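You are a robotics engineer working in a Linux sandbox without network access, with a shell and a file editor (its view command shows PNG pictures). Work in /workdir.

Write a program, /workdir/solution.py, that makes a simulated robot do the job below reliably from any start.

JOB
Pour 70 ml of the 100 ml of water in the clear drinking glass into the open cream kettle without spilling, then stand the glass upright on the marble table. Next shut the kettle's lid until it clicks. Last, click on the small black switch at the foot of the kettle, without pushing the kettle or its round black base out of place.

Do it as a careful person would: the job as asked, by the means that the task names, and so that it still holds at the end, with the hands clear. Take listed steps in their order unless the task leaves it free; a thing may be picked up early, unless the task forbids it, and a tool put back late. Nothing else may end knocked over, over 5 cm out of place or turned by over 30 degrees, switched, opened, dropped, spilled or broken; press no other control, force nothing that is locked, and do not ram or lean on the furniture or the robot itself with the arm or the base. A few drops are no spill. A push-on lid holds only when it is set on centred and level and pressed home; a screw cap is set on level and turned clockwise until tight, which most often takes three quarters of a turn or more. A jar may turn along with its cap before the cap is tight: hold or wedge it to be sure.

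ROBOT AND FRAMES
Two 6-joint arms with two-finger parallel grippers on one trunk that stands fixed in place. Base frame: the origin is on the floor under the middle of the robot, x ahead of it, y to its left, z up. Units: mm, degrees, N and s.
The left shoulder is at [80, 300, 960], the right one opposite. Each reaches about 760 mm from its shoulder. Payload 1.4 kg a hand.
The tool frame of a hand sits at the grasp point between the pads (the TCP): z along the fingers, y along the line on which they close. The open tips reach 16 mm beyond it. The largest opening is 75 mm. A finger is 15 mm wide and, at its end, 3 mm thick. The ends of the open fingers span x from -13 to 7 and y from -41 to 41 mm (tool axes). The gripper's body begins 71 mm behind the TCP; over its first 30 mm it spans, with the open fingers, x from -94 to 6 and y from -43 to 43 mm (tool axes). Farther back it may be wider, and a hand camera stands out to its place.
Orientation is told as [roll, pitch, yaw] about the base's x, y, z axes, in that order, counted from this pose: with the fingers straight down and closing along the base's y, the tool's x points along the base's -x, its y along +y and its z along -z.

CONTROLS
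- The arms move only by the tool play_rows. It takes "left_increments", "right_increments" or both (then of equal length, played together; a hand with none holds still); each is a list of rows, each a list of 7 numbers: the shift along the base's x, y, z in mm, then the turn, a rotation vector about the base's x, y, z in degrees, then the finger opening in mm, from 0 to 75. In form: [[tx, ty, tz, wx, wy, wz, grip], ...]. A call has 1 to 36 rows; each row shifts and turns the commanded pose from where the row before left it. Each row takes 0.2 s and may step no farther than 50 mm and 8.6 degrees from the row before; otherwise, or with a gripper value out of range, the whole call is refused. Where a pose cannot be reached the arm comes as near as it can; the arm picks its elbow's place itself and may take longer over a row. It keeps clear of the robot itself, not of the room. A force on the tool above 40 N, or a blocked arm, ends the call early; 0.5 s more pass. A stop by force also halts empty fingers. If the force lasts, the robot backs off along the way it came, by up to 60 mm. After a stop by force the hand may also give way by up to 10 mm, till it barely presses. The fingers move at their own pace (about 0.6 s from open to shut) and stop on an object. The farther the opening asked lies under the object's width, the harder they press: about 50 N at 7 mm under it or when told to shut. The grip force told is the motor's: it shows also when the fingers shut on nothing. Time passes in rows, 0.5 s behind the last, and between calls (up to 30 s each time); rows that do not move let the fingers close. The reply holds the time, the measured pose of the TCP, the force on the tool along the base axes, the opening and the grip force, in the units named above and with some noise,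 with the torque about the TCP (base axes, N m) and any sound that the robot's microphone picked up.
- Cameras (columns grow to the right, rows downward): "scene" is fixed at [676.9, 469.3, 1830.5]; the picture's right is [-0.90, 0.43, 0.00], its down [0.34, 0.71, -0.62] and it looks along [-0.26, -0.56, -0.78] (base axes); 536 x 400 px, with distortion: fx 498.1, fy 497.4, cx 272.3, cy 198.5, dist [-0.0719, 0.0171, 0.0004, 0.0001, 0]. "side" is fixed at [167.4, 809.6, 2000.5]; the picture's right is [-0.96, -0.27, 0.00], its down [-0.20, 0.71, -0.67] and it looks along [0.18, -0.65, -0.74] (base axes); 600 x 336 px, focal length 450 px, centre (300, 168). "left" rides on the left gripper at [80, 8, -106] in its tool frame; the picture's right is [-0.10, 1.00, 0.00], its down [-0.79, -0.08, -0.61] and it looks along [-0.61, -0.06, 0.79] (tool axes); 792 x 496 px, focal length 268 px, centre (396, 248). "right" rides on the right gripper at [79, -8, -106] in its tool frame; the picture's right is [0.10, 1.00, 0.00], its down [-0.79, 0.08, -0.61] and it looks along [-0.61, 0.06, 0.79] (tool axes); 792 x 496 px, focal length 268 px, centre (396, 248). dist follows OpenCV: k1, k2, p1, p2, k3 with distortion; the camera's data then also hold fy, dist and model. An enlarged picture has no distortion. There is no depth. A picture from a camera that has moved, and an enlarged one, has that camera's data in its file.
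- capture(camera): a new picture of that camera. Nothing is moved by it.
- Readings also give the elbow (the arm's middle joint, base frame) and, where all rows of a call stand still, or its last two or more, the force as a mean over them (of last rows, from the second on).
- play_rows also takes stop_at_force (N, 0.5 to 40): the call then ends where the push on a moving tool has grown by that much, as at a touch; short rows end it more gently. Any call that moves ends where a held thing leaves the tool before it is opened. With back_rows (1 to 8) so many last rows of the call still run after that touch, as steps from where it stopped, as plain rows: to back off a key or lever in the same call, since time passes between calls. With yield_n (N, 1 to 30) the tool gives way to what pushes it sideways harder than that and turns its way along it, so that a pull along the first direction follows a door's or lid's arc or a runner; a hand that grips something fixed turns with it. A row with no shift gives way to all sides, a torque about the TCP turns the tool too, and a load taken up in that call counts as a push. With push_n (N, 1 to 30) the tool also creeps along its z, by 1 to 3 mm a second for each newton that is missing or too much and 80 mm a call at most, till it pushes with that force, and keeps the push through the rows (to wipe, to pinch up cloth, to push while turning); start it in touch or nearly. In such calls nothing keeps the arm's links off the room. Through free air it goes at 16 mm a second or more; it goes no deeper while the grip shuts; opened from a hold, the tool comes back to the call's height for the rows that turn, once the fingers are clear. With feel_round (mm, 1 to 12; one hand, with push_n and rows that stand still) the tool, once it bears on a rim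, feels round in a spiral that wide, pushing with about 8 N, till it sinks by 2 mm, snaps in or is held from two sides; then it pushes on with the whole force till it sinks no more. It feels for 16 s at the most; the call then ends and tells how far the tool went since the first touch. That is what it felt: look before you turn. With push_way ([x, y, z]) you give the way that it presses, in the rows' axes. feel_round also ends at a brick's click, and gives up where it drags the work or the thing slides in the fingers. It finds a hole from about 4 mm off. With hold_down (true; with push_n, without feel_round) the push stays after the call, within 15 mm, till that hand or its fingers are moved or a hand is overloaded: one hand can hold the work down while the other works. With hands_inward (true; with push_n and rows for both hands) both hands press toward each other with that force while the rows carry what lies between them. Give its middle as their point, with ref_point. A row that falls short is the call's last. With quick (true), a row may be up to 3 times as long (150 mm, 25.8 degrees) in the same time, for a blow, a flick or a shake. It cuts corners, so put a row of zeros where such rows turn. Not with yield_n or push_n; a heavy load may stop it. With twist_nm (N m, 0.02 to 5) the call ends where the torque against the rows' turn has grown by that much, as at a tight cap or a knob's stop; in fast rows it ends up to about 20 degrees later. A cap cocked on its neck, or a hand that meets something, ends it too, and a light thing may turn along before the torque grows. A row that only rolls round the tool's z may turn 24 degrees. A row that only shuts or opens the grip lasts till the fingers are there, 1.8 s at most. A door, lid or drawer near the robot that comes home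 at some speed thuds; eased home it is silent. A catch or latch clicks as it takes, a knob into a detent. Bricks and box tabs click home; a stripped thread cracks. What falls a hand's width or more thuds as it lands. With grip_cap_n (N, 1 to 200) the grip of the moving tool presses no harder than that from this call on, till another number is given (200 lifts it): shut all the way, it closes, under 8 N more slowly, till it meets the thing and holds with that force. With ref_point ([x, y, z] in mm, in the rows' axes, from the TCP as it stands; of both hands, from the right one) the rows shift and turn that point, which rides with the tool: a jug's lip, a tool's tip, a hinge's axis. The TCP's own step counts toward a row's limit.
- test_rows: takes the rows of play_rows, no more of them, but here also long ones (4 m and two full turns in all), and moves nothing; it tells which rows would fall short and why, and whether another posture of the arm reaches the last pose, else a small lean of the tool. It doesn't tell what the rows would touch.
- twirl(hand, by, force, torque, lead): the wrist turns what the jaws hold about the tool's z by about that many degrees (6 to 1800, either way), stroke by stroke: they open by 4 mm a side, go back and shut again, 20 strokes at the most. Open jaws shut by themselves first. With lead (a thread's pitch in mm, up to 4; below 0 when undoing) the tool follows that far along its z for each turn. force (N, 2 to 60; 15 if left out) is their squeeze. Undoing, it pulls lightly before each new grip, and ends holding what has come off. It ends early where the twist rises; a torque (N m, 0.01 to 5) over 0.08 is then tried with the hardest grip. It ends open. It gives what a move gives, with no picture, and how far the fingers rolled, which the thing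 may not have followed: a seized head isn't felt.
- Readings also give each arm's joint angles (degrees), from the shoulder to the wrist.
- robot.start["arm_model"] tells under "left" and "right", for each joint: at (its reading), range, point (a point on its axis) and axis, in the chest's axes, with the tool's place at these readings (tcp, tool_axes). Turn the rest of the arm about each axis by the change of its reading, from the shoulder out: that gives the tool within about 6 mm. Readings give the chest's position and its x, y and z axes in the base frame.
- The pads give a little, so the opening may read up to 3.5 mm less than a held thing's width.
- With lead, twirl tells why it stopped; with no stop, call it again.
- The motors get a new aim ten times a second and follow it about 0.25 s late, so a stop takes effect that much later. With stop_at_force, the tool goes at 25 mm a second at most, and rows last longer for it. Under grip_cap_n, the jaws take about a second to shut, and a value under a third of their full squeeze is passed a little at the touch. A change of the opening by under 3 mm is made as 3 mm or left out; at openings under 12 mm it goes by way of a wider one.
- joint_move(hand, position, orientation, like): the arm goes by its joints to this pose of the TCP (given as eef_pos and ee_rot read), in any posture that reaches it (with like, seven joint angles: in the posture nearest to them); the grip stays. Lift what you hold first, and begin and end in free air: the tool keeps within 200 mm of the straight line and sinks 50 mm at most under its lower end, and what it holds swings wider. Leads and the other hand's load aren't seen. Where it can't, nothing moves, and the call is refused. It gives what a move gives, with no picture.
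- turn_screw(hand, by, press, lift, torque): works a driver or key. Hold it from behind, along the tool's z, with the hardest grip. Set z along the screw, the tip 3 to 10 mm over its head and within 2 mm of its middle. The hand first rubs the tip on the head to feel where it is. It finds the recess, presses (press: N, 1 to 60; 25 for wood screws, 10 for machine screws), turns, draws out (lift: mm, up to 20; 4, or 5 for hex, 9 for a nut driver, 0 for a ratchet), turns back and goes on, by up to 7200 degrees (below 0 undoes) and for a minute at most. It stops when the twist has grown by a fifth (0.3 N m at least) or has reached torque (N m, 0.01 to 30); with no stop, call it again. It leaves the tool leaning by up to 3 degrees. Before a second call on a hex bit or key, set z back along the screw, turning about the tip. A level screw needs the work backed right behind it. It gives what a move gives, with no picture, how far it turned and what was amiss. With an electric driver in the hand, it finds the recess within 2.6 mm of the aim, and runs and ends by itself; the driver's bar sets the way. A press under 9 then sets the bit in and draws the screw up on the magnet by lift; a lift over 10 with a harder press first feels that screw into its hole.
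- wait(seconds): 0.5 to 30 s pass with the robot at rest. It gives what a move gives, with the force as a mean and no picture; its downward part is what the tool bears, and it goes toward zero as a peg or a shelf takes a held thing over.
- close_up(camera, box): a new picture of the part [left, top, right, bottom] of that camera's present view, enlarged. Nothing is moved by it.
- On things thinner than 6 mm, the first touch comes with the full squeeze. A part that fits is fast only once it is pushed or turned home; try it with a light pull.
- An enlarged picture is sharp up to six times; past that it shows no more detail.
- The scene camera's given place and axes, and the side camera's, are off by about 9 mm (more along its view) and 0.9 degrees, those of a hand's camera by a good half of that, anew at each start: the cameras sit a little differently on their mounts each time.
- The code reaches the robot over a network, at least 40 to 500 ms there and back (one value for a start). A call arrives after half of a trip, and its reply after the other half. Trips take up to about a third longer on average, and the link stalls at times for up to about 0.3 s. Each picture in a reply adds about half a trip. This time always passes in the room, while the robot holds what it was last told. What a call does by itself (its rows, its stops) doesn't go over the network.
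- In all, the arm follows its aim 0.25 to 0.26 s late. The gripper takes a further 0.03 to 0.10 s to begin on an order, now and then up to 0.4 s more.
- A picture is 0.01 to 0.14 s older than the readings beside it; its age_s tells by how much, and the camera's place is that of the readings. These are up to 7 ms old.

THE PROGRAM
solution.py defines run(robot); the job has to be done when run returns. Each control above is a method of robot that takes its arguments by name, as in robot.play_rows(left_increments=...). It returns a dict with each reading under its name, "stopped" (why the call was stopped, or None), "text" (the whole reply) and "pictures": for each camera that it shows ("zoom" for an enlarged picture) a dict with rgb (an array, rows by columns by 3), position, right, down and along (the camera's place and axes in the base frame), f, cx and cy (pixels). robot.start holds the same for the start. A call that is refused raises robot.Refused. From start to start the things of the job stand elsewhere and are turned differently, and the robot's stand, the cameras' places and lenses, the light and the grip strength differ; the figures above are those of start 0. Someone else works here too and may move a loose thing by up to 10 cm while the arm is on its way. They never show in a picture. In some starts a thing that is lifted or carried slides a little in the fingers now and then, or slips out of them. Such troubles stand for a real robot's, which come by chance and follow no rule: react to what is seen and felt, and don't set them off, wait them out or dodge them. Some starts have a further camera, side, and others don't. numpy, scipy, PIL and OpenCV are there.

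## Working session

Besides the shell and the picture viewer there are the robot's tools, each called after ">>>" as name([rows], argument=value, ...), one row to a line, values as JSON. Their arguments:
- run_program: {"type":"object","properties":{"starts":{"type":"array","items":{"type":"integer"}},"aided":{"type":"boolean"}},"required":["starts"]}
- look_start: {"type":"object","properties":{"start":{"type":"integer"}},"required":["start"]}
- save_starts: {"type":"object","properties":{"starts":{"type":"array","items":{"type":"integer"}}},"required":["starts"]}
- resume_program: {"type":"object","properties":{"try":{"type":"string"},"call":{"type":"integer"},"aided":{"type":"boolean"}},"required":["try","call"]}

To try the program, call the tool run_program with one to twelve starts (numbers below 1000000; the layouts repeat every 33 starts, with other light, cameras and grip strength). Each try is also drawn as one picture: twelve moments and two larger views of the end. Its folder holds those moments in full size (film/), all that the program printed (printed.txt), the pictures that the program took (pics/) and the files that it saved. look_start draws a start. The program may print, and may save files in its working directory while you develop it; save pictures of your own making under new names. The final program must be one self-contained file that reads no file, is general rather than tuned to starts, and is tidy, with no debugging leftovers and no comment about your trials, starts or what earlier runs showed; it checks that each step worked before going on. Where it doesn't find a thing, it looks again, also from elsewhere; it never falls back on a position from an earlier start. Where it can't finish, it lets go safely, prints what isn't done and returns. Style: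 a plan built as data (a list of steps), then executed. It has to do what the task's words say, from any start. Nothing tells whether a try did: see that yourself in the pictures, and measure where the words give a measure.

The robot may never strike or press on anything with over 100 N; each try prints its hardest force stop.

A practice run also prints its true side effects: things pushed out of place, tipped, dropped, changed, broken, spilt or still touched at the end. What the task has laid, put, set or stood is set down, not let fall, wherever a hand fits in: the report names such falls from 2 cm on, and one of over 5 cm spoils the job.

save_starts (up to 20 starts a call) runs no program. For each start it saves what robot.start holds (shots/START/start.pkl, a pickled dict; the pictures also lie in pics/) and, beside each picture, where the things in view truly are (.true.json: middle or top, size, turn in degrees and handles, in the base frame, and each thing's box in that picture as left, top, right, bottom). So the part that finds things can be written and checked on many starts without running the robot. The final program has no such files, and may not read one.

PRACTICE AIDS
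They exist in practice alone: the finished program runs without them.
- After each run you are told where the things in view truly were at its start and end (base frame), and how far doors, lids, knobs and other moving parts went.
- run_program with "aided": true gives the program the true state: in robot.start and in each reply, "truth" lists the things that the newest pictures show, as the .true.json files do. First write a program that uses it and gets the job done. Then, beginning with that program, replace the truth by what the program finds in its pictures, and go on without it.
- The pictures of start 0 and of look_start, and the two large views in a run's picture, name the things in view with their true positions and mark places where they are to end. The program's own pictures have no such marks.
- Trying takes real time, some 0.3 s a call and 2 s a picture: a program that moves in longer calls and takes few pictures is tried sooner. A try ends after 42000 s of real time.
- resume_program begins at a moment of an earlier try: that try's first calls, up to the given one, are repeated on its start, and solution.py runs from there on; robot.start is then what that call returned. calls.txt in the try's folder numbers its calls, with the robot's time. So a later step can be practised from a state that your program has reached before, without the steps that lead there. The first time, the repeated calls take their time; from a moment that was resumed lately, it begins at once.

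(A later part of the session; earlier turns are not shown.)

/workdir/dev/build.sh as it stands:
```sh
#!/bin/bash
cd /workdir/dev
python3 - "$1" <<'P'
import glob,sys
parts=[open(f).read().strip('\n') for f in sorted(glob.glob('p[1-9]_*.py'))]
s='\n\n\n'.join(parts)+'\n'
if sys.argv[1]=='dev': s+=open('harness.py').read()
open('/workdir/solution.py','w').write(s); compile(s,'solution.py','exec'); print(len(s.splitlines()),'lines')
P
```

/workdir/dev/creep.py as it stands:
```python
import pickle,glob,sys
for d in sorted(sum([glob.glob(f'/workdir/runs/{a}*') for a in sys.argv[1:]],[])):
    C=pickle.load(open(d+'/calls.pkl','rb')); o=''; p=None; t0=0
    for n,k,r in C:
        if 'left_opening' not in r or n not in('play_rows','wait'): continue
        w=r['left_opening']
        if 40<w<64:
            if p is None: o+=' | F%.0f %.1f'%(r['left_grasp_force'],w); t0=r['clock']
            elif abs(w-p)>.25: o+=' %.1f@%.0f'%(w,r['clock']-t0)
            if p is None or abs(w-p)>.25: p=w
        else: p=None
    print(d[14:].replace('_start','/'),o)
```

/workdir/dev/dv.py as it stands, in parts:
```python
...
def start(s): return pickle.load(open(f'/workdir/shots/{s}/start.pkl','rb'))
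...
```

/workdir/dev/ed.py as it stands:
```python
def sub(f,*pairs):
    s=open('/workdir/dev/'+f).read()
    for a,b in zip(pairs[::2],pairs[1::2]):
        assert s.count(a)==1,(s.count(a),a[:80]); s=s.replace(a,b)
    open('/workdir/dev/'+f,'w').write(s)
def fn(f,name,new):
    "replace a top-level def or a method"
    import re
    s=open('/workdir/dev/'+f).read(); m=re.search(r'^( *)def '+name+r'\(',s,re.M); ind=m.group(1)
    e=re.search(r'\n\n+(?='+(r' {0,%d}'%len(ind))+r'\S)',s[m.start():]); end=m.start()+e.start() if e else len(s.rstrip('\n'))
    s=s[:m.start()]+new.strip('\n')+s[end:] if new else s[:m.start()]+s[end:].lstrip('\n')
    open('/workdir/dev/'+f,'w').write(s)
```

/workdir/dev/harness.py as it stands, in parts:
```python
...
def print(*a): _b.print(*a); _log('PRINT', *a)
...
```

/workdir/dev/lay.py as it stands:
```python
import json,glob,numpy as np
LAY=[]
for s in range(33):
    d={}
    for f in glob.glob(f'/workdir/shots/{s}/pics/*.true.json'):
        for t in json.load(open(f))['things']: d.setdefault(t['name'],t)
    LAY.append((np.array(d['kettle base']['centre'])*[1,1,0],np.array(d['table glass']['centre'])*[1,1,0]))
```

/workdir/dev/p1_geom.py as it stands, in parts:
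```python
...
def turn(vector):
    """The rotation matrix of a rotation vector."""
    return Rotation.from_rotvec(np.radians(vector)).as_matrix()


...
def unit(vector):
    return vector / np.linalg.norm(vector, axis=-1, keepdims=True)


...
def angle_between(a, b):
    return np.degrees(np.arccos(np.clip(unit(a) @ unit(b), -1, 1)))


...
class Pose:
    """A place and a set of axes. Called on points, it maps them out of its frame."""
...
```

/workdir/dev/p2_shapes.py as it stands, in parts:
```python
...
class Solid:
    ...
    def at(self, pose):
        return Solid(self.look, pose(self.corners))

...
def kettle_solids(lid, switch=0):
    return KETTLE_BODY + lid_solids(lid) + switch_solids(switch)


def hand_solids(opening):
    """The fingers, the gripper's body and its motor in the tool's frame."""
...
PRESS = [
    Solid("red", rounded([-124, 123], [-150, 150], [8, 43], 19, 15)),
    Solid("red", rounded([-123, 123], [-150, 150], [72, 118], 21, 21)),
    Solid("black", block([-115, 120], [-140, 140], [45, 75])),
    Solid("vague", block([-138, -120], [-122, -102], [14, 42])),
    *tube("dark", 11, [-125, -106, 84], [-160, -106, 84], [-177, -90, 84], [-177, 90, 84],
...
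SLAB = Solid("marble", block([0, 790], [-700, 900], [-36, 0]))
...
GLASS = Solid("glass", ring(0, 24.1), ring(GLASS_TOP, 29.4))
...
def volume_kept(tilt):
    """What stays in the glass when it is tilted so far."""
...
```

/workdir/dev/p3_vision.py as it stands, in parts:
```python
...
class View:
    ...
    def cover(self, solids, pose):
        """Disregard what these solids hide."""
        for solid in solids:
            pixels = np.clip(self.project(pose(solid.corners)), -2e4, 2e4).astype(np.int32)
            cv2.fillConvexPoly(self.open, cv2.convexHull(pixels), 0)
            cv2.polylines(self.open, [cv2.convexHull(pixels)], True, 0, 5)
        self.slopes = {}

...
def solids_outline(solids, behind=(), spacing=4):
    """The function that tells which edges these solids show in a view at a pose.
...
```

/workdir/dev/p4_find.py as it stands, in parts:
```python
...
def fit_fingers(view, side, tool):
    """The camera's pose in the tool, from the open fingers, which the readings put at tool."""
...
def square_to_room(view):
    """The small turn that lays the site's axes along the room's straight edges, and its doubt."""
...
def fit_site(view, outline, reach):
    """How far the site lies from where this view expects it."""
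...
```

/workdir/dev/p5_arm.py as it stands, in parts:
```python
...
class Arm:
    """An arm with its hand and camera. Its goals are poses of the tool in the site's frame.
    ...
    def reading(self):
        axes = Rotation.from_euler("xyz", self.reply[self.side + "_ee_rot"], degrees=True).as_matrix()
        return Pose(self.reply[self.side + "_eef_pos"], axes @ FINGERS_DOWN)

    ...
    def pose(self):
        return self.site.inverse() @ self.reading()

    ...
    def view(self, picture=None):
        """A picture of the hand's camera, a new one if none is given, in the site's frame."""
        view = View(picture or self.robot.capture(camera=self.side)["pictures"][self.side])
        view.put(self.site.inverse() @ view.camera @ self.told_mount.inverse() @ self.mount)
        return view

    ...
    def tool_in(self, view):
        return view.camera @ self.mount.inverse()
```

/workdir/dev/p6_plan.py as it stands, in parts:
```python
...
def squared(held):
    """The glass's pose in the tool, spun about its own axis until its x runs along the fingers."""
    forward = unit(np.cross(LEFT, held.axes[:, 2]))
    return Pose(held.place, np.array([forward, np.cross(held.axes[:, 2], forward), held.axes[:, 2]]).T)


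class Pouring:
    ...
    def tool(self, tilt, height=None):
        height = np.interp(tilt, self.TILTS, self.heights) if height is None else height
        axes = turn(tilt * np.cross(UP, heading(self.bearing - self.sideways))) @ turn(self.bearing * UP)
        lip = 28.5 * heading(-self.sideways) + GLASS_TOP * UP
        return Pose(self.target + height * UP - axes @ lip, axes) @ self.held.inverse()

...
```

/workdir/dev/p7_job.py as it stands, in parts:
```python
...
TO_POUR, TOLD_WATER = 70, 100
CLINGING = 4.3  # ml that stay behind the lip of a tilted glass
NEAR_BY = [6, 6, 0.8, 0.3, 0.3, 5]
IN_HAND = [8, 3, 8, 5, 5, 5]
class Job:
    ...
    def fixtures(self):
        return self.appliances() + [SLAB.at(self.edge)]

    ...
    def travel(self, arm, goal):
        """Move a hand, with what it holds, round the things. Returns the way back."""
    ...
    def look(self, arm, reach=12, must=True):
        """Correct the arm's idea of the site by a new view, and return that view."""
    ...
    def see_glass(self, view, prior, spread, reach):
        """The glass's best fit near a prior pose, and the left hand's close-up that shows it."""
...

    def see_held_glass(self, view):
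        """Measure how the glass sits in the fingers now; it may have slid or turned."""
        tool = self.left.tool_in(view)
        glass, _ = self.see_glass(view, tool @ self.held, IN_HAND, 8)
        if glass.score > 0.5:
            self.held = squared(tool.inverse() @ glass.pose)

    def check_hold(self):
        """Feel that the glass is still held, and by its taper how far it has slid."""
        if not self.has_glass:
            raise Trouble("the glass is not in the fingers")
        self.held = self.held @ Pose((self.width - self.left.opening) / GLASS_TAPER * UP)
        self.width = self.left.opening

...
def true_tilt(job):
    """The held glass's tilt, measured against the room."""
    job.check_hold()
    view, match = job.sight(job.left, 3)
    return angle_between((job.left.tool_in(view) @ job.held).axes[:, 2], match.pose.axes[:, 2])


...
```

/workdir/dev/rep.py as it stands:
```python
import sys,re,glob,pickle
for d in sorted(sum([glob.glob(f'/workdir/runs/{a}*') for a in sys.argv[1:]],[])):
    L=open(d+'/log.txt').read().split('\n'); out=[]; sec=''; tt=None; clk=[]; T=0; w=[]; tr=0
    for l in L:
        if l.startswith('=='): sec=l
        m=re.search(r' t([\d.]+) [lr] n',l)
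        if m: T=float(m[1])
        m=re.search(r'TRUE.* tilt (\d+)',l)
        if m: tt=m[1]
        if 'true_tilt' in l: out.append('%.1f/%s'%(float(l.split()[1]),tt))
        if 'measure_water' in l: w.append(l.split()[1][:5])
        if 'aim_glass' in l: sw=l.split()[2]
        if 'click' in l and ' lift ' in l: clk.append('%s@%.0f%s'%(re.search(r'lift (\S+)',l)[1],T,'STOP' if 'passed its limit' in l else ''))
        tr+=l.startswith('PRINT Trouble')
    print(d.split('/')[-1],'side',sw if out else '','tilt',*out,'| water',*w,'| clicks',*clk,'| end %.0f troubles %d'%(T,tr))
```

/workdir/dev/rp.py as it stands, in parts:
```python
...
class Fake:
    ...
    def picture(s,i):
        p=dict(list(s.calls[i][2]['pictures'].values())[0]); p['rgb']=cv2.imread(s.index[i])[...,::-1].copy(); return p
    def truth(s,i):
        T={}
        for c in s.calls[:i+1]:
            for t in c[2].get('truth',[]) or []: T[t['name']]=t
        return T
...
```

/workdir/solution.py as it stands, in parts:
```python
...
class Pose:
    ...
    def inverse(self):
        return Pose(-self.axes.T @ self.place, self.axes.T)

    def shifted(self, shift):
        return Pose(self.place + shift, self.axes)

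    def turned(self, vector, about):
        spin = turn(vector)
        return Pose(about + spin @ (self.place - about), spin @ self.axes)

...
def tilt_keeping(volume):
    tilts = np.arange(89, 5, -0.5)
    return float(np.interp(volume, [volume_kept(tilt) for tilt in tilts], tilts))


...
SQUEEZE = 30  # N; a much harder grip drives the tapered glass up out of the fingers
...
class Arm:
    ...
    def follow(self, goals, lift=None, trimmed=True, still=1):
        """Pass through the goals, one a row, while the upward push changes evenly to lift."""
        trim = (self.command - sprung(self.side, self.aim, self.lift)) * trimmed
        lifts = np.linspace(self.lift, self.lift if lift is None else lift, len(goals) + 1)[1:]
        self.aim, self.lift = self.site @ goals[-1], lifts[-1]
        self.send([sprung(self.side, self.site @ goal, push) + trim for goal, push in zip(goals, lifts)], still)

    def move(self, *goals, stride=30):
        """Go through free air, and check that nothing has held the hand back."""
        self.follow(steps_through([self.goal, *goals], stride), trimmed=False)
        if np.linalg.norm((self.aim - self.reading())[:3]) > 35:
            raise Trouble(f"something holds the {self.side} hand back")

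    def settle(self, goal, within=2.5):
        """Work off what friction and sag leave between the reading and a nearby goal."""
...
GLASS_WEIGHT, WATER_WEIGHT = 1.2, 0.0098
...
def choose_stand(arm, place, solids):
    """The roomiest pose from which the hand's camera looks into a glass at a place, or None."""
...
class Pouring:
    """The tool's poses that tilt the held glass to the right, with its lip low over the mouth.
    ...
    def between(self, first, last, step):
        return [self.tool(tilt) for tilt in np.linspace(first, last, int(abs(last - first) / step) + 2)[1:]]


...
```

```bash
cd /workdir/dev; python3 creep.py 018; python3 rep.py 018; awk '/== pour the water/,/== stand/' /workdir/runs/018_start156/log.txt | grep -v close_up | cut -c1-190
```

```text
018/142  | F28 51.7 51.3@28 | F0 40.3
018/156  | F30 55.1 | F29 51.8 51.5@24 51.1@52 | F29 50.8 | F0 45.0
018/161  | F28 56.7 | F26 52.1 | F0 41.3
018_start142 side 70 tilt 69.9/72 72.1/74 | water 100.6 100.6 26.39 | clicks -11.0@160 -2.5@191 | end 212 troubles 1
018_start156 side 70 tilt 70.5/69 72.7/71 72.8/72 75.3/75 | water 100.1 100.1 100.1 36.90 36.90 24.67 | clicks -7.5@287 -4.5@320 | end 341 troubles 2
018_start161 side 72 tilt 69.6/71 72.7/74 | water 100.1 99.77 100.1 27.77 | clicks -11.0@187 -4.5@220 | end 239 troubles 1
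== pour the water
      choose_route leave [0. 0. 0.] arrive [0. 0. 0.] to [-48.1 104.5 253.2] room 21 (1.3s)
  #62 t109.9 l n14 at [-48.9 104.9 252.7] miss [-0.8  0.4 -0.5 -0.1 -0.1 -0.1] lift 2.2 open 51.8 F [-3.5  1.8 -3.2]  
  #63 capture left TRUE glass [-52. 111. 268.] tilt 3
      square_to_room [ 1.6 -0.8  1.5] +-[0.2 0.2 0.4] (0.1s)
      fit_site 0.92 n183 cam moves [-6.3  1.6 -3.8] turn [ 1.6 -1.2 -0.4] (0.5s)
      fit_glass 0.79 n170 centre [-52.7 109.9 266.6] lean 3.5 moved [ 1.  -2.2 -1.1 -1.8 -1.6 -1. ] (0.3s)
      squared held [27.1 -0.3  4.7] [-56.8   0.4  -8. ] (0.0s)
      aim_glass sideways 70 heights [105, 102, 93, 78, 66, 54, 33] spare [68, 54, 42, 34, 30, 28, 28] (1.0s)
  #65 t116.5 l n20 at [  9.   52.4 262.2] miss [ 0.4  1.2 -2.6  0.   0.  -0.2] lift 2.2 open 51.8 F [-9.2  7.7 -8.6]  
  #66 t117.7 l n1 at [  9.1  50.8 265.3] miss [ 0.4 -0.3  0.6  0.1  0.1  0.1] lift 2.2 open 51.8 F [-4.3  4.1 -5.9]  
  #67 capture left TRUE glass [  7.  46. 286.] tilt 30
      square_to_room [-1.8  0.6  1.2] +-[0.1 0.2 0.4] (0.1s)
      fit_site 0.91 n272 cam moves [-0.1  3.8  8.3] turn [-1.4 -0.2  0.1] (0.6s)
      fit_glass 0.85 n169 centre [  7.2  44.1 286.2] lean 30.4 moved [ 0.2 -0.1  0.3  0.6 -0.   0.1] (0.2s)
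      squared held [26.8 -0.2  4.8] [-56.9  -0.1  -7.5] (0.0s)
      aim_glass sideways 70 heights [105, 102, 93, 78, 66, 54, 33] spare [74, 60, 48, 39, 36, 33, 32] (1.0s)
  #69 t120.7 l n2 at [  9.8  51.  256. ] miss [ 1.1 -0.8 -8.5  0.5  1.   0.3] lift 2.2 open 51.8 F [ 6.5 -5.4  0.5]  
  #70 t121.9 l n1 at [  9.5  50.5 264.4] miss [ 0.6 -0.9 -0.1 -0.2 -0.2 -0.1] lift 2.2 open 51.8 F [ 3.5 -2.8 -0.3]  
  #71 t125.5 l n12 at [ 11.   65.2 274.4] miss [-2.1  1.4  9.4 -0.7 -1.   0. ] lift 2.2 open 51.5 F [-4.4  3.9 -4. ]  
  #72 capture left TRUE glass [  7.  50. 282.] tilt 69
      square_to_room [-0.1  3.7  1. ] +-[0.1 0.2 0.2] (0.1s)
      fit_site 0.71 n376 cam moves [2.5 2.7 5.9] turn [-0.1  2.3  3.6] (0.4s)
      true_tilt 70.52479062891024 (0.5s)
  #73 t127.6 l n1 at [ 11.   64.7 277.3] miss [-2.1  1.3 12.7 -1.  -1.2  0.1] lift 2.2 open 51.5 F [-4.3  4.2 -3.8]  
  #74 capture left TRUE glass [  7.  49. 284.] tilt 71
      square_to_room [0.2 3.9 0.7] +-[0.1 0.2 0.2] (0.1s)
      fit_site 0.55 n381 cam moves [ 0.1 -1.2 -2.3] turn [-0.1  3.5  3. ] (0.5s)
      true_tilt 72.72787429612258 (0.5s)
  #76 t134.1 l n9 at [  8.7  50.2 263.8] miss [-0.2 -1.2 -0.7 -0.1  0.  -0.3] lift 1.5 open 51.5 F [ 6.  -5.   0.9]  
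  #77 t136.6 l n8 at [  0.7  25.2 253.9] miss [-0.6 -1.  -0.3  0.  -0.2 -0.1] lift 1.5 open 51.5 F [ 4.6 -4.1 -0.2]  
== stand the glass on the table
== pour the water
      choose_route leave [0. 0. 0.] arrive [0. 0. 0.] to [-47.4 105.3 253. ] room 21 (1.0s)
  #110 t202.0 l n14 at [-47.7 106.2 251. ] miss [-0.2  0.8 -2.  -0.3  0.1 -0.1] lift 1.6 open 50.8 F [-5.1  1.3 -3.3]  
  #111 capture left TRUE glass [-50. 111. 267.] tilt 2
      square_to_room [ 1.8 -0.3  1.4] +-[0.2 0.2 0.4] (0.1s)
      fit_site 0.93 n184 cam moves [-6.6  2.6 -5. ] turn [ 1.8 -0.7 -0.3] (0.5s)
      fit_glass 0.82 n169 centre [-49.6 109.8 265.5] lean 2.6 moved [ 3.9 -2.9 -1.  -0.5 -0.7  0.2] (0.2s)
      squared held [26.4 -0.1  7.5] [-57.    0.   -6.8] (0.0s)
      aim_glass sideways 70 heights [105, 102, 93, 78, 66, 54, 33] spare [76, 61, 49, 40, 36, 34, 33] (0.8s)
  #113 t208.3 l n19 at [  6.9  56.3 262.5] miss [ 0.5  2.  -3.1 -0.2  0.2 -0.1] lift 1.6 open 50.8 F [-4.8  5.6 -4.6]  
  #114 t209.5 l n1 at [  6.5  53.6 266.1] miss [ 0.  -0.6  0.5  0.3  0.3  0.2] lift 1.6 open 50.8 F [-10.3   7.6  -7.6]  
  #115 capture left TRUE glass [  6.  47. 286.] tilt 32
      square_to_room [-1.8  0.7  0.5] +-[0.1 0.2 0.4] (0.1s)
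      fit_site 0.90 n278 cam moves [-1.   3.7  8.2] turn [-1.4 -0.1 -0.3] (0.6s)
      fit_glass 0.88 n173 centre [  7.2  44.8 286.6] lean 31.6 moved [ 1.  -0.7 -0.1 -0.1 -0.6 -0.7] (0.2s)
      squared held [26.2 -0.   8.7] [-56.9  -0.4  -7.5] (0.0s)
      aim_glass sideways 70 heights [105, 102, 93, 78, 66, 54, 33] spare [75, 63, 50, 42, 38, 35, 34] (1.0s)
  #117 t212.3 l n1 at [  6.7  54.7 261.5] miss [ 0.7 -0.2 -4.3  0.5  0.1 -0.2] lift 1.6 open 50.8 F [ 2.6 -1.9  0. ]  
  #118 t213.5 l n1 at [  5.8  54.7 262.3] miss [-0.2 -0.1 -3.5  0.2  0.5  0.4] lift 1.6 open 50.8 F [-1.4  1.  -4.1]  
  #119 t214.6 l n1 at [  7.   54.2 267. ] miss [ 0.8 -0.4  1.2 -0.3 -0.1 -0.1] lift 1.6 open 50.8 F [-0.3  1.2 -5.1]  
  #120 t218.3 l n13 at [  8.6  65.7 274.5] miss [-1.   0.6  8.9 -1.1 -0.5 -0.2] lift 1.6 open 50.8 F [-5.8  5.2 -5.2]  
  #121 capture left TRUE glass [  7.  49. 281.] tilt 72
      square_to_room [0.1 3.9 0.9] +-[0.1 0.2 0.2] (0.1s)
      fit_site 0.64 n388 cam moves [2.  2.6 2.9] turn [0.2 2.9 3.7] (0.4s)
      true_tilt 72.78759228998655 (0.4s)
  #122 t220.4 l n1 at [  8.6  65.5 274. ] miss [-0.8  1.   8.9 -1.  -0.6 -0.1] lift 1.6 open 50.8 F [-6.   5.8 -5.3]  
  #123 capture left TRUE glass [  7.  48. 279.] tilt 75
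      square_to_room [0.2 3.9 1. ] +-[0.1 0.2 0.2] (0.1s)
      fit_site 0.69 n389 cam moves [2.8 4.4 6.2] turn [0.1 2.6 4.1] (0.4s)
      true_tilt 75.32053422188734 (0.4s)
  #125 t227.0 l n10 at [  6.7  53.  267. ] miss [ 0.5 -1.6  1.3 -0.1 -0.3 -0.3] lift 1.5 open 50.8 F [ 6.1 -5.   1.5]  
  #126 t229.6 l n8 at [ -1.2  27.1 255.4] miss [ 0.5 -1.4  1.3 -0.2 -0.2 -0.3] lift 1.5 open 50.8 F [ 1.9 -1.6 -2.3]  
== stand the glass on the table
```

```bash
cd /workdir/dev; export OPENBLAS_NUM_THREADS=1; cat > t_tilt5.py <<'E'
from rp import *
import re
from lay import LAY
out=[]
def H(h):
    hp,ha=[np.array(x.split(),float) for x in h]; return squared(Pose(hp,np.c_[ha,ha,unit(ha)]))
for d in sorted(sum([glob.glob(f'/workdir/runs/{a}*') for a in sys.argv[1:]],[])):
    run=d[14:]; L=open(d+'/log.txt').read()
    if 'true_tilt' not in L: continue
    F=Fake(run); arm=Arm(F,'left'); v=arm.view(F.start['pictures']['left']); arm.mount=fit_fingers(v,'left',arm.tool_in(v)).pose
    K=LAY[int(run.split('start')[1])%33][0]
    parts=L.split('== pour the water')
    for n in range(1,len(parts)):
        arm.site=Pose(K+[0,0,860])
        S=parts[n].split('== stand')[0]; caps=list(map(int,re.findall(r'#(\d+) capture',S)))
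        left=float(re.findall(r'measure_water (\S+)',parts[n].split('== check the water')[1])[0])
        pat=r'squared held \[([^]]*)\] \[([^]]*)\]'
        hs=[H(re.findall(pat,parts[n-1])[-1])]+[H(h) for h in re.findall(pat,S)]+[H(h) for h in re.findall(pat,parts[n].split('== stand')[1].split('== check')[0])]
        held=hs[2]; rec=[]; sideways=float(re.findall(r'sideways (\d+)',S)[-1])
        for k,i in enumerate(caps):
            arm.reply=F.calls[i-1][2]
            v=arm.view(F.picture(i)); tool=arm.tool_in(v); v.cover(hand_solids(51)+[GLASS.at(held)],tool); spin,doubt=square_to_room(v)
            m=fit_site(v,solids_outline(kettle_solids(82)+[q.at(Pose([55,356,0])) for q in PRESS],[SLAB.at(Pose([-157,0,0]))]),[36,12,3,3,3,3][k])
            rec.append(dict(i=i,tool=tool.axes,up=m.pose.axes[:,2],score=m.score,room=turn(spin)[:,2],base=arm.site.axes[2],read=arm.reading().axes,true=F.truth(i)['table glass']['tilt'],t=arm.reply['clock'],open=arm.opening,force=arm.reply['left_grasp_force']))
            if k<2: arm.site=arm.site@m.pose
        out.append((run,left,sideways,[h.axes[:,2] for h in hs],rec))
pickle.dump(out,open('/tmp/tilt5.pkl','wb'))
E
time python3 t_tilt5.py 012 013 014 015 016 017 018
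cat > t_tilt6.py <<'E'
from dv import *
D=pickle.load(open('/tmp/tilt5.pkl','rb')); E={}
for run,left,sw,hs,rec in D:
    r=rec[-1]; T=r['tool']
    est=lambda h,up='up',r=r: angle_between(r['tool']@h,r[up])
    h0,h1,h2=hs[:3]; h3=hs[3] if len(hs)>3 else h2
    print(run[:3],run[9:].ljust(3),'F%2.0f sw%2.0f'%(r['force'],sw),'pitch',np.array([h[2] for h in (h0,h1,h2,h3)])*57.3,'roll',np.array([h[1] for h in (h0,h1,h2,h3)])*57.3,'e-true',np.array([est(h2,'up',q)-q['true'] for q in rec]),'sc %.2f'%r['score'],'cling %.1f truecl %.1f'%(left-volume_kept(est(h2)),left-volume_kept(r['true'])))
    e=dict(true=r['true'],h0=est(h0),h1=est(h1),h2=est(h2),h12=est(h1+h2),h012=est(h0+h1+h2),h2room=est(h2,'room'),h12room=est(h1+h2,'room'),h12both=(est(h1+h2,'room')+est(h1+h2))/2,h2sym=est(h2*[1,0,1]),h12sym=est((h1+h2)*[1,0,1]),h123=est(h1+h2+h3),h12half=est((h1+h2)*[1,.5,1]))
    for k,v in e.items(): E.setdefault(k,[]).append((v,left-volume_kept(v),r['true']))
for k,v in E.items():
    v=np.array(v); res=v[:,1]; print(k,'bias %.2f sd %.2f | cling %.1f sd %.2f range %.1f %.1f'%((v[:,0]-v[:,2]).mean(),(v[:,0]-v[:,2]).std(),res.mean(),res.std(),(res-res.mean()).min(),(res-res.mean()).max()))
E
python3 t_tilt6.py
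```

```text
012 28  F51 sw72 pitch [ -5.   -8.2  -9.3 -10.9] roll [-0.2  0.6  0.9  0.7] e-true [ 2.9 -1.2 -0.9 -1.1] sc 0.71 cling 5.3 truecl 8.2
013 66  F50 sw70 pitch [-8.4 -8.5 -9.3 -6.5] roll [-1.  -0.  -0.7 -1.3] e-true [ 0.7 -0.6 -1.   0.1] sc 0.68 cling 3.7 truecl 3.4
013 67  F52 sw78 pitch [-0.1  1.  -0.7 -0.2] roll [ 0.1  0.3 -0.3  0. ] e-true [ 1.8 -0.5 -0.1 -1. ] sc 0.88 cling 3.9 truecl 6.4
013 68  F44 sw70 pitch [-4.8 -6.  -7.2 -3.1] roll [-0.  -1.9 -1.9 -0.9] e-true [ 1.6 -1.4 -1.7 -1.2] sc 0.72 cling -0.3 truecl 3.0
013 70  F56 sw70 pitch [-8.2 -8.4 -8.5 -6.9] roll [1.1 1.6 0.8 0.2] e-true [ 0.  -0.8 -1.5 -1.2] sc 0.72 cling 5.4 truecl 8.7
013 71  F52 sw78 pitch [-0.1  2.3  0.5  2.1] roll [0.  0.8 0.1 0.7] e-true [-1.8 -0.4  0.2  0.7] sc 0.87 cling 6.6 truecl 4.8
013 74  F51 sw75 pitch [-0.4  2.5  0.7  1.4] roll [-0.5 -0.5 -0.9 -1.2] e-true [ 0.1 -0.7 -0.5 -0.9] sc 0.87 cling 5.5 truecl 7.8
014 71  F54 sw78 pitch [0.2 2.8 0.9 2.4] roll [0.4 1.2 0.8 0.6] e-true [-1.2  0.   0.1 -0.7] sc 0.87 cling 4.6 truecl 6.5
014 73  F58 sw70 pitch [-6.9 -9.1 -8.2 -6.8] roll [-0.2  1.4  0.5  0.1] e-true [-1.9  1.   0.7  1.2] sc 0.55 cling 7.9 truecl 4.5
014 74  F52 sw75 pitch [-2.5  0.6 -0.9  0.6] roll [-1.6 -0.5 -0.8 -1.5] e-true [ 0.7 -0.2 -0.4 -0.1] sc 0.67 cling 6.6 truecl 6.9
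014 86  F52 sw72 pitch [-5.2 -1.4 -1.7 -1.9] roll [-0.4 -0.7  0.5 -0.4] e-true [-0.6 -0.7  0.7  0.3] sc 0.58 cling 7.5 truecl 6.6
014 93  F55 sw70 pitch [-4.4 -3.3 -3.9 -2.5] roll [-1.   1.1  1.2  1. ] e-true [ 0.5 -0.6 -0.6 -1.  -1. ] sc 0.77 cling 1.0 truecl 3.6
014 97  F59 sw80 pitch [0.3 2.8 0.7 2.5] roll [ 0.2  0.6  0.2 -0.3] e-true [ 1.6 -0.2 -1.1 -0.2] sc 0.88 cling 3.9 truecl 4.5
015 101 F50 sw70 pitch [-4.7 -5.1 -5.2 -5.8] roll [0.1 1.5 1.5 0.2] e-true [0.7 0.7 1.  0.9] sc 0.49 cling 6.1 truecl 3.8
015 102 F51 sw70 pitch [-4.3 -3.  -3.3 -2.7] roll [-0.2  0.5  0.4  0.1] e-true [-0.5  0.2 -0.3 -0.9] sc 0.63 cling 3.8 truecl 6.2
015 105 F56 sw70 pitch [-3.8 -1.7 -2.4 -0.7] roll [ 0.1  0.   0.2 -0.6] e-true [ 0.4 -0.4 -1.5 -1.9] sc 0.67 cling 3.0 truecl 8.2
015 108 F49 sw70 pitch [ -7.   -9.1 -10.3  -9. ] roll [-0.1 -0.9 -1.3 -1.2] e-true [ 0.5  0.1 -1.6 -0.2] sc 0.51 cling 2.5 truecl 3.0
015 111 F56 sw70 pitch [-7.  -8.5 -8.3 -6.1] roll [0.1 2.7 3.1 1.9] e-true [ 0.4 -0.2 -0.4 -0.9] sc 0.60 cling 6.1 truecl 8.5
015 117 F51 sw75 pitch [-2.1 -4.  -5.9 -3.9] roll [0.1 1.1 0.8 0.4] e-true [ 3.6 -0.8 -1.6 -1.7] sc 0.92 cling 2.7 truecl 7.1
015 120 F58 sw70 pitch [ -8.  -11.6 -12.6 -11.1] roll [ 0.1  0.3  0.5 -0.3] e-true [ 0.8 -1.3 -1.2 -0.9] sc 0.60 cling 1.2 truecl 3.6
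015 121 F55 sw70 pitch [ -7.9 -13.3 -16.3 -13.1] roll [-0.1  0.5  1.4  0.9] e-true [ 1.4 -1.4 -1.6 -2.2 -1.6] sc 0.45 cling 0.3 truecl 4.9
015 122 F47 sw70 pitch [ -7.2 -11.6 -11.5  -8.7] roll [ 0.   1.8  0.1 -0.5] e-true [-1.6  0.5 -0.5 -0.8] sc 0.66 cling 3.5 truecl 5.7
016 112 F22 sw72 pitch [-1.7 -4.2 -5.2 -2.1] roll [0.1 1.3 1.1 0. ] e-true [ 1.9 -1.4 -0.5 -1.5] sc 0.77 cling 3.1 truecl 7.2
016 117 F19 sw75 pitch [-2.3 -4.5 -6.2 -5.5] roll [ 0.1  1.   0.9 -0.9] e-true [ 2.6 -0.7 -0.8 -0.2] sc 0.43 cling 4.1 truecl 4.8
016 122 F20 sw78 pitch [ -7.3 -13.8 -14.9 -15.9] roll [-0.   0.6  1.1  1.7] e-true [ 1.7 -0.7  1.2  1. ] sc 0.67 cling 5.8 truecl 3.1
016 86  F23 sw78 pitch [-5.  -3.2 -4.1 -4.5] roll [-0.1  0.3  0.5  1.2] e-true [ 1.4 -0.4 -0.2 -0.4] sc 0.62 cling 7.6 truecl 8.7
017 151 F27 sw70 pitch [-4.9 -4.4 -6.1 -3.9] roll [-0.   0.4  0.5  0.3] e-true [ 2.6 -1.1 -0.6 -0.6] sc 0.75 cling 3.5 truecl 5.1
017 151 F29 sw70 pitch [-4.  -4.1 -6.2 -3.3] roll [ 0.   0.8  1.  -0.4] e-true [ 1.7  0.2 -0.4 -0.7] sc 0.72 cling 2.9 truecl 4.8
017 86  F28 sw75 pitch [-5.2 -1.5 -3.2 -2.3] roll [ 0.2 -0.9 -1.1 -1.3] e-true [ 0.9 -0.6 -0.1 -0.9] sc 0.73 cling 6.4 truecl 9.1
017 86  F27 sw75 pitch [-5.1 -0.3 -1.8 -2. ] roll [0.2 0.3 0.2 0.1] e-true [ 1.4 -0.1  0.2  0.6] sc 0.70 cling 7.2 truecl 5.5
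018 142 F28 sw70 pitch [ -4.1  -9.8 -12.   -8.6] roll [0.3 1.4 1.7 0.5] e-true [ 3.5 -2.  -2.3 -1.9] sc 0.69 cling -0.8 truecl 4.3
018 156 F28 sw70 pitch [-5.7 -8.  -7.5 -8.7] roll [-0.   0.4 -0.1  1.2] e-true [-0.3  0.4  1.5  1.7] sc 0.54 cling 11.4 truecl 6.6
018 156 F28 sw70 pitch [-6.  -6.8 -7.5 -7.9] roll [ 0.1  0.  -0.4  0.3] e-true [ 0.8 -0.4  0.9  0.3] sc 0.68 cling 6.0 truecl 5.2
018 161 F26 sw72 pitch [-1.6 -0.6 -1.9 -0.9] roll [0.1 0.9 0.7 0.2] e-true [ 1.  -0.9 -1.4 -1.3] sc 0.91 cling 2.1 truecl 5.7
true bias 0.00 sd 0.00 | cling 5.8 sd 1.81 range -2.8 3.3
h0 bias 0.34 sd 1.41 | cling 6.6 sd 3.54 range -9.9 7.7
h1 bias -0.36 sd 0.92 | cling 4.8 sd 2.52 range -5.9 6.0
h2 bias -0.50 sd 0.90 | cling 4.4 sd 2.57 range -5.2 7.0
h12 bias -0.43 sd 0.86 | cling 4.6 sd 2.40 range -4.5 5.9
h012 bias -0.18 sd 0.91 | cling 5.3 sd 2.38 range -6.3 5.9
h2room bias -0.27 sd 0.88 | cling 5.0 sd 2.59 range -5.5 5.8
h12room bias -0.21 sd 0.84 | cling 5.2 sd 2.46 range -4.4 4.8
h12both bias -0.32 sd 0.84 | cling 4.9 sd 2.41 range -4.3 5.4
h2sym bias -0.12 sd 1.19 | cling 5.4 sd 3.44 range -10.8 8.4
h12sym bias 0.01 sd 1.15 | cling 5.8 sd 3.30 range -10.7 8.0
h123 bias -0.23 sd 0.76 | cling 5.2 sd 2.11 range -4.9 4.2
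h12half bias -0.21 sd 0.92 | cling 5.2 sd 2.65 range -7.5 5.5
real	1m29.128s
user	1m25.034s
sys	0m4.353s
```

```bash
cd /workdir/dev; export OPENBLAS_NUM_THREADS=1; python3 - <<'E'
from ed import *
fn('p7_job.py','see_held_glass','''
    def see_held_glass(self, view, weight=1):
        """Measure how the glass sits in the fingers now; it may have slid or turned."""
        tool = self.left.tool_in(view)
        glass, _ = self.see_glass(view, tool @ self.held, IN_HAND, 8)
        if glass.score > 0.5:
            self.held = self.held + weight * (squared(tool.inverse() @ glass.pose) - self.held)
''')
fn('p7_job.py','aim_glass','''
def aim_glass(job, first):
    """Plan the tilting by a new look. A second look at the glass is averaged with the first."""
    job.check_hold()
    job.see_held_glass(job.look(job.left, must=first), 1 if first else 0.5)
    return Pouring(job.left, job.held, job.fixtures())
''')
fn('p7_job.py','pour','''
def final_tilt(job):
    """The tilt that leaves just the rest in the glass. What an earlier pour left corrects it."""
    clinging = CLINGING
    if job.last_tilt:
        clinging = (CLINGING + np.clip(job.water - volume_kept(job.last_tilt), 0, 15)) / 2
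    return tilt_keeping(job.first_water - TO_POUR + SPARING - clinging)


def pour(job):
    """Tilt the glass briskly, so that the water doesn't creep down its side, till just the rest stays in."""
    arm = job.left
    ready, wanted = min(tilt_keeping(job.water) - 18, 30), final_tilt(job)
    job.travel(arm, Pouring(arm, job.held, job.fixtures()).tool(0).shifted([-50, 80, 0]))
    pouring = aim_glass(job, first=True)
    arm.move(pouring.tool(0), *pouring.between(0, ready, 10), stride=14)
    arm.settle(pouring.tool(ready))
    pouring = aim_glass(job, first=False)
    arm.settle(pouring.tool(ready))
    job.pours += 1
    tilt = wanted - 2.5
    try:
        arm.follow(pouring.between(ready, tilt, 3.5), still=2)
        for _ in range(4):
            short = min(wanted - true_tilt(job), 6)
            if short < 0.4:
                break
            arm.follow(pouring.between(tilt, tilt + short, 3.5), still=2)
            tilt += short
        job.robot.wait(seconds=1)
        job.water, job.last_tilt = job.first_water - TO_POUR, wanted - min(short, 0.4)
    finally:
        arm.follow(pouring.between(tilt, ready, 5), lift=GLASS_WEIGHT + WATER_WEIGHT * job.water, still=6)
        arm.follow(pouring.between(ready, 0, 4))
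''')
sub('p7_job.py','CLINGING = 4.3  # ml that stay behind the lip of a tilted glass\n','CLINGING = 4.6  # ml that stay behind the lip of a tilted glass\nSPARING = 1  # ml by which a pour aims short, since only too little can be put right\n')
E
./build.sh; sed -n '/what is known of the job/,/^def check_kettle/p' /workdir/solution.py; awk 'length>120' /workdir/solution.py | wc -l
python3 - <<'E'
import ast,re
s=open('/workdir/solution.py').read(); t=ast.parse(s)
names=set()
for n in ast.walk(t):
    if isinstance(n,(ast.FunctionDef,ast.ClassDef)): names.add(n.name)
    if isinstance(n,ast.Name) and isinstance(n.ctx,ast.Store): names.add(n.id)
    if isinstance(n,ast.Attribute) and isinstance(n.ctx,ast.Store): names.add(n.attr)
    if isinstance(n,ast.alias): names.add(n.asname or n.name)
    if isinstance(n,ast.arg): names.add(n.arg)
print([n for n in names if len(re.findall(r'\b'+n+r'\b',s))<2])
E
```

```text
1403 lines
# ---------------------------------------------------------------- what is known of the job

TO_POUR, TOLD_WATER = 70, 100
CLINGING = 4.6  # ml that stay behind the lip of a tilted glass
SPARING = 1  # ml by which a pour aims short, since only too little can be put right
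NEAR_BY = [6, 6, 0.8, 0.3, 0.3, 5]
IN_HAND = [8, 3, 8, 5, 5, 5]


class Job:
    """The two arms and what has been seen of the things, in the site's frame."""

    def __init__(self, robot):
        self.robot = robot
        self.left, self.right = Arm(robot, "left"), Arm(robot, "right")
        self.edge = self.press = None
        self.lid, self.switch = LID_OPEN, 0
        self.glass = None  # its place while it stands
        self.held = None  # its pose in the left tool while it is held
        self.grasp = self.width = None  # how it was taken, and how wide it is between the fingers
        self.first_water = self.water = TOLD_WATER
        self.pours, self.last_tilt = 0, None

    @property
    def missing(self):
        """What is still to be poured."""
        return TO_POUR - (self.first_water - self.water)

    @property
    def has_glass(self):
        return self.held is not None and 40 < self.left.opening < 64

    def appliances(self):
        return kettle_solids(self.lid, self.switch) + ([part.at(self.press) for part in PRESS] if self.press else [])

    def fixtures(self):
        return self.appliances() + [SLAB.at(self.edge)]

    def is_free(self, place):
        """Whether a glass can stand there."""
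        return (self.edge.inverse()(place)[0] > 10
                and gaps(GLASS_POINTS, [Pose(place)], self.appliances()).min() > -6)

    def carried(self, arm):
        return self.held if arm is self.left else None

    def travel(self, arm, goal):
        """Move a hand, with what it holds, round the things. Returns the way back."""
        held = self.carried(arm)
        points = np.vstack([hand_points(max(arm.grip, 54 if held else 0)), *([held(GLASS_POINTS)] if held else [])])
        standing = [] if self.glass is None else [GLASS.at(Pose(self.glass))]
        route = [arm.goal, *choose_route(arm, goal, points, self.fixtures() + standing)]
        arm.move(*route, stride=16 if held else 30)
        if held:
            self.check_hold()
        return route[::-1]

    def sight(self, arm, reach):
        """A new view from a hand, and how the appliances lie in it."""
        view, held = arm.view(), self.carried(arm)
        view.cover(hand_solids(arm.opening) + ([GLASS.at(held)] if held else []), arm.tool_in(view))
        return view, fit_site(view, solids_outline(self.appliances(), [SLAB.at(self.edge)]), reach)

    def look(self, arm, reach=12, must=True):
        """Correct the arm's idea of the site by a new view, and return that view."""
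        view, match = self.sight(arm, reach)
        kettle = solids_outline(kettle_solids(self.lid, self.switch), [SLAB.at(self.edge)])
        if min(match.score, grade(view, kettle, match.pose).score) > 0.5:
            arm.site = arm.site @ match.pose
            view.put(match.pose.inverse() @ view.camera)
        elif must:
            raise Trouble(f"the {arm.side} hand does not see the kettle where it should be")
        return view

    def see_glass(self, view, prior, spread, reach):
        """The glass's best fit near a prior pose, and the left hand's close-up that shows it."""
        close = self.left.close_up(view, prior(45 * UP), 75)
        close.cover(hand_solids(OPEN)[2:], self.left.tool_in(close))
        if close.place[2] < 0:
            between = self.edge.inverse()((close.place + prior.place) / 2)[1]
            close.cover([Solid("marble", block([0, 120], [between - 60, between + 60], [-36, 2]))], self.edge)
        return fit_glass(close, prior, spread, reach), close

    def see_held_glass(self, view, weight=1):
        """Measure how the glass sits in the fingers now; it may have slid or turned."""
        tool = self.left.tool_in(view)
        glass, _ = self.see_glass(view, tool @ self.held, IN_HAND, 8)
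        if glass.score > 0.5:
            self.held = self.held + weight * (squared(tool.inverse() @ glass.pose) - self.held)

    def check_hold(self):
        """Feel that the glass is still held, and by its taper how far it has slid."""
        if not self.has_glass:
            raise Trouble("the glass is not in the fingers")
        self.held = self.held @ Pose((self.width - self.left.opening) / GLASS_TAPER * UP)
        self.width = self.left.opening

    def clear_spot(self):
        """A place on the table where the glass can be stood and taken for pouring."""
        for along in (135, 115, 155, 95, 175, 75):
            place = self.edge([52, along, 0])
            if self.is_free(place) and choose_grasp(self.left, place, [pouring_grasp(self.left)], self.fixtures(), 14):
                return place
        raise Trouble("there is no free place for the glass")


# ---------------------------------------------------------------- the steps

LOOKOUTS = {"left": [Pose([-250, 170, 190], pointing(12, 38)), Pose([-240, 60, 230], pointing(0, 45))],
            "right": [Pose([-240, -150, 185], pointing(3, 36))]}
FINGERTIP = np.array([7, 0, 13])


def rest_pose(arm):
    return arm.site.inverse() @ Pose(SHOULDERS[arm.side] + [240, 0, 50], pointing(0, 60))


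def ready_hands(job):
    """Raise the hands, and find from their fingers how their cameras truly sit."""
    for arm in (job.left, job.right):
        views = [arm.view()]
        arm.move(arm.goal.shifted([-20, 0, 60]), rest_pose(arm))
        mount = best_of([fit_fingers(view, arm.side, arm.tool_in(view)) for view in views + [arm.view()]])
        if mount.score < 0.5:
            raise Trouble(f"the {arm.side} camera does not show its fingers")
        arm.mount = mount.pose


def find_kettle(job):
    """Find the kettle and the table's edge roughly, with one camera after another."""
    for camera in [name for name in ("scene", "side", "left", "right") if name in job.robot.start["pictures"]]:
        view = View(job.robot.capture(camera=camera)["pictures"][camera])
        kettle = search_kettle(view, job.lid)
        if kettle.score > 0.6:
            view.put(kettle.pose.inverse() @ view.camera)
            edge = find_table_edge(view)
            if edge.score > 0.3:
                job.left.site = job.right.site = kettle.pose
                job.edge, job.press = edge.pose, None
                return
    raise Trouble("no camera shows the kettle on the table")


def inspect_glass(job, place):
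    """Look closely at a glass expected near a place. If it stands there, note its place and water."""
    arm, stand = job.left, choose_stand(job.left, place, job.fixtures())
    if not stand:
        return False
    job.glass = place
    job.travel(arm, stand)
    glass, close = job.see_glass(job.look(arm), Pose(place), ON_TABLE, 12)
    water = measure_water(close, glass.pose)
    if glass.score < (0.42 if water else 0.6):
        job.glass = None
        return False
    job.glass, job.water = glass.pose.place * [1, 1, 0], water or job.water
    job.first_water = job.first_water if job.pours else job.water
    return True


def find_glass(job):
    """Survey the table with the left hand: the press, the table's edge and the glass."""
    arm = job.left
    for lookout in LOOKOUTS["left"]:
        arm.grip = SHUT
        job.travel(arm, lookout)
        job.press = None
        view = job.look(arm, reach=54)
        edge, press = find_table_edge(view), find_press(view, kettle_solids(job.lid))
        job.edge = edge.pose if edge.score > 0.7 else job.edge
        job.press = press.pose if press.score > 0.55 else None
        arm.grip = OPEN
        for guess in guess_glass(view, np.array([-40, 150, 0]), 150, job.is_free)[:2]:
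            if inspect_glass(job, guess.place * [1, 1, 0]):
                return
    raise Trouble("no upright glass is to be seen")


def confirm_glass(job, view, spread, reach):
    """See that the glass still stands at its place, correct that, and tell by how much.

    The hand's camera may hang so close under the table's edge that this hides the glass.
    """
    glass, _ = job.see_glass(view, Pose(job.glass), spread, reach)
    if glass.count < 40:
        return 0
    if glass.score < 0.45:
        raise Trouble("the glass is no longer where it stood")
    shift = glass.pose.place - job.glass
    job.glass = glass.pose.place * [1, 1, 0]
    return np.linalg.norm(shift)


def reach_round(job, grasp, tool):
    """Bring the open fingers round the glass, aiming anew on the way, or go back the way they came."""
    arm = job.left
    arm.grip = grasp.opening
    way_back = job.travel(arm, backed(tool))
    try:
        for _ in range(3):
            shift = confirm_glass(job, job.look(arm, must=False), NEAR_BY, 12)
            tool = eased(arm, Pose(job.glass + grasp.height * UP, tool.axes))
            arm.settle(backed(tool))
            if shift < 9:
                break
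        arm.follow(steps_through([backed(tool), tool], 10))
        arm.settle(tool)
        confirm_glass(job, arm.view(), [3, 3, 1.5, 0.5, 0.5, 5], 6)
        tool = tool.shifted(tool.axes[:, 1] * (tool.axes[:, 1] @ (job.glass - tool.place)))
        arm.settle(tool)
    except Trouble:
        arm.move(backed(tool), *way_back, stride=12)
        raise
    return tool


def pick_up(job, grasps, least):
    """Take the standing glass and lift it just clear of the table."""
    arm = job.left
    choice = choose_grasp(arm, job.glass, grasps, job.fixtures(), least)
    if not choice:
        raise Trouble("there is no room to take the glass")
    tool = reach_round(job, *choice)
    job.held = squared(arm.pose.inverse() @ Pose(tool.place * [1, 1, 0]))
    job.glass, job.grasp = None, choice[0]
    arm.set_grip(SHUT)
    job.width = arm.opening
    job.check_hold()
    arm.follow(steps_through([tool, tool.shifted(15 * UP)], 2), lift=GLASS_WEIGHT + WATER_WEIGHT * job.water)
    arm.settle(tool.shifted(15 * UP), within=4)
    job.check_hold()


def put_down(job, above):
    """Stand the held glass on the clear spot, coming from so far above it, and back away."""
    arm, place = job.left, job.clear_spot()
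    _, tool = choose_grasp(arm, place, [job.grasp], job.fixtures(), -20) or (None, arm.goal)
    standing = Pose(place, turn(azimuth_of(tool.axes[:, 2]) * UP))
    job.travel(arm, standing.shifted(above * UP) @ job.held.inverse())
    job.see_held_glass(job.look(arm, must=False))
    tool = eased(arm, standing @ job.held.inverse())
    arm.move(tool.shifted(12 * UP), stride=12)
    arm.settle(tool.shifted(12 * UP))
    for depth in (8, 20, 32):
        arm.follow(steps_through([arm.goal, tool.shifted(-depth * UP)], 2), lift=0, still=2)
        if arm.pose.place[2] > arm.goal.place[2] + 1:
            break
    tool = Pose([*tool.place[:2], arm.pose.place[2]], tool.axes)
    arm.follow([tool])
    arm.set_grip(OPEN)
    job.glass, job.held = place, None
    arm.move(backed(tool), stride=12)


def glass_is_hemmed_in(job):
    return wants_water(job) and not choose_grasp(job.left, job.glass, [pouring_grasp(job.left)], job.fixtures(), 14)


def wants_water(job):
    return job.missing > 4.5 and job.pours < 3


def fetch_glass(job):
    """Move the glass from between the appliances to where it can be taken low and level."""
    pick_up(job, FETCHING_GRASPS, 0)
    put_down(job, 15)
    if not inspect_glass(job, job.glass):
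        raise Trouble("the glass does not stand where it was put")


def take_glass(job):
    pick_up(job, [pouring_grasp(job.left)], 12)


def aim_glass(job, first):
    """Plan the tilting by a new look. A second look at the glass is averaged with the first."""
    job.check_hold()
    job.see_held_glass(job.look(job.left, must=first), 1 if first else 0.5)
    return Pouring(job.left, job.held, job.fixtures())


def true_tilt(job):
    """The held glass's tilt, measured against the room."""
    job.check_hold()
    view, match = job.sight(job.left, 3)
    return angle_between((job.left.tool_in(view) @ job.held).axes[:, 2], match.pose.axes[:, 2])


def final_tilt(job):
    """The tilt that leaves just the rest in the glass. What an earlier pour left corrects it."""
    clinging = CLINGING
    if job.last_tilt:
        clinging = (CLINGING + np.clip(job.water - volume_kept(job.last_tilt), 0, 15)) / 2
    return tilt_keeping(job.first_water - TO_POUR + SPARING - clinging)


def pour(job):
    """Tilt the glass briskly, so that the water doesn't creep down its side, till just the rest stays in."""
    arm = job.left
    ready, wanted = min(tilt_keeping(job.water) - 18, 30), final_tilt(job)
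    job.travel(arm, Pouring(arm, job.held, job.fixtures()).tool(0).shifted([-50, 80, 0]))
    pouring = aim_glass(job, first=True)
    arm.move(pouring.tool(0), *pouring.between(0, ready, 10), stride=14)
    arm.settle(pouring.tool(ready))
    pouring = aim_glass(job, first=False)
    arm.settle(pouring.tool(ready))
    job.pours += 1
    tilt = wanted - 2.5
    try:
        arm.follow(pouring.between(ready, tilt, 3.5), still=2)
        for _ in range(4):
            short = min(wanted - true_tilt(job), 6)
            if short < 0.4:
                break
            arm.follow(pouring.between(tilt, tilt + short, 3.5), still=2)
            tilt += short
        job.robot.wait(seconds=1)
        job.water, job.last_tilt = job.first_water - TO_POUR, wanted - min(short, 0.4)
    finally:
        arm.follow(pouring.between(tilt, ready, 5), lift=GLASS_WEIGHT + WATER_WEIGHT * job.water, still=6)
        arm.follow(pouring.between(ready, 0, 4))


def stand_glass(job):
    put_down(job, 70)


def check_water(job):
    if not inspect_glass(job, job.glass):
        raise Trouble("the glass does not stand where it was put")
    if wants_water(job):
        raise Trouble(f"{job.missing:.0f} ml are still missing")
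    print(f"Poured {TO_POUR - job.missing:.0f} ml; {job.water:.0f} ml are left in the glass.")


def check_kettle(job):
0
['__add__', '__matmul__', '__len__', 'run', '__call__', '__sub__', '__getitem__']
```

```bash
cd /workdir/dev; export OPENBLAS_NUM_THREADS=1; python3 - <<'E'
from ed import *
sub('p7_job.py',
'''        self.pours, self.last_tilt = 0, None
''','''        self.level_seen = False  # whether the water was measured at the last look at the glass
        self.pours, self.last_tilt, self.filled = 0, None, False
''',
'''    job.glass, job.water = glass.pose.place * [1, 1, 0], water or job.water
''','''    job.glass, job.water, job.level_seen = glass.pose.place * [1, 1, 0], water or job.water, bool(water)
''',
'return job.missing > 4.5 and job.pours < 3','return not job.filled and job.missing > 4.5 and job.pours < 3',
'''    print(f"Poured {TO_POUR - job.missing:.0f} ml; {job.water:.0f} ml are left in the glass.")
''','''    job.filled = True
    print(f"Poured {TO_POUR - job.missing:.0f} ml, going by the glass's {'water level' if job.level_seen else 'tilt'}.")
''')
E
./build.sh; awk 'length>120' /workdir/solution.py | wc -l; cp /workdir/solution.py /workdir/dev/final_v1.py
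grep -n -i -E "open\(|debug|truth|start[0-9]|pickle" /workdir/solution.py
```

```text
1405 lines
0
1305:def lid_is_open(job):
```

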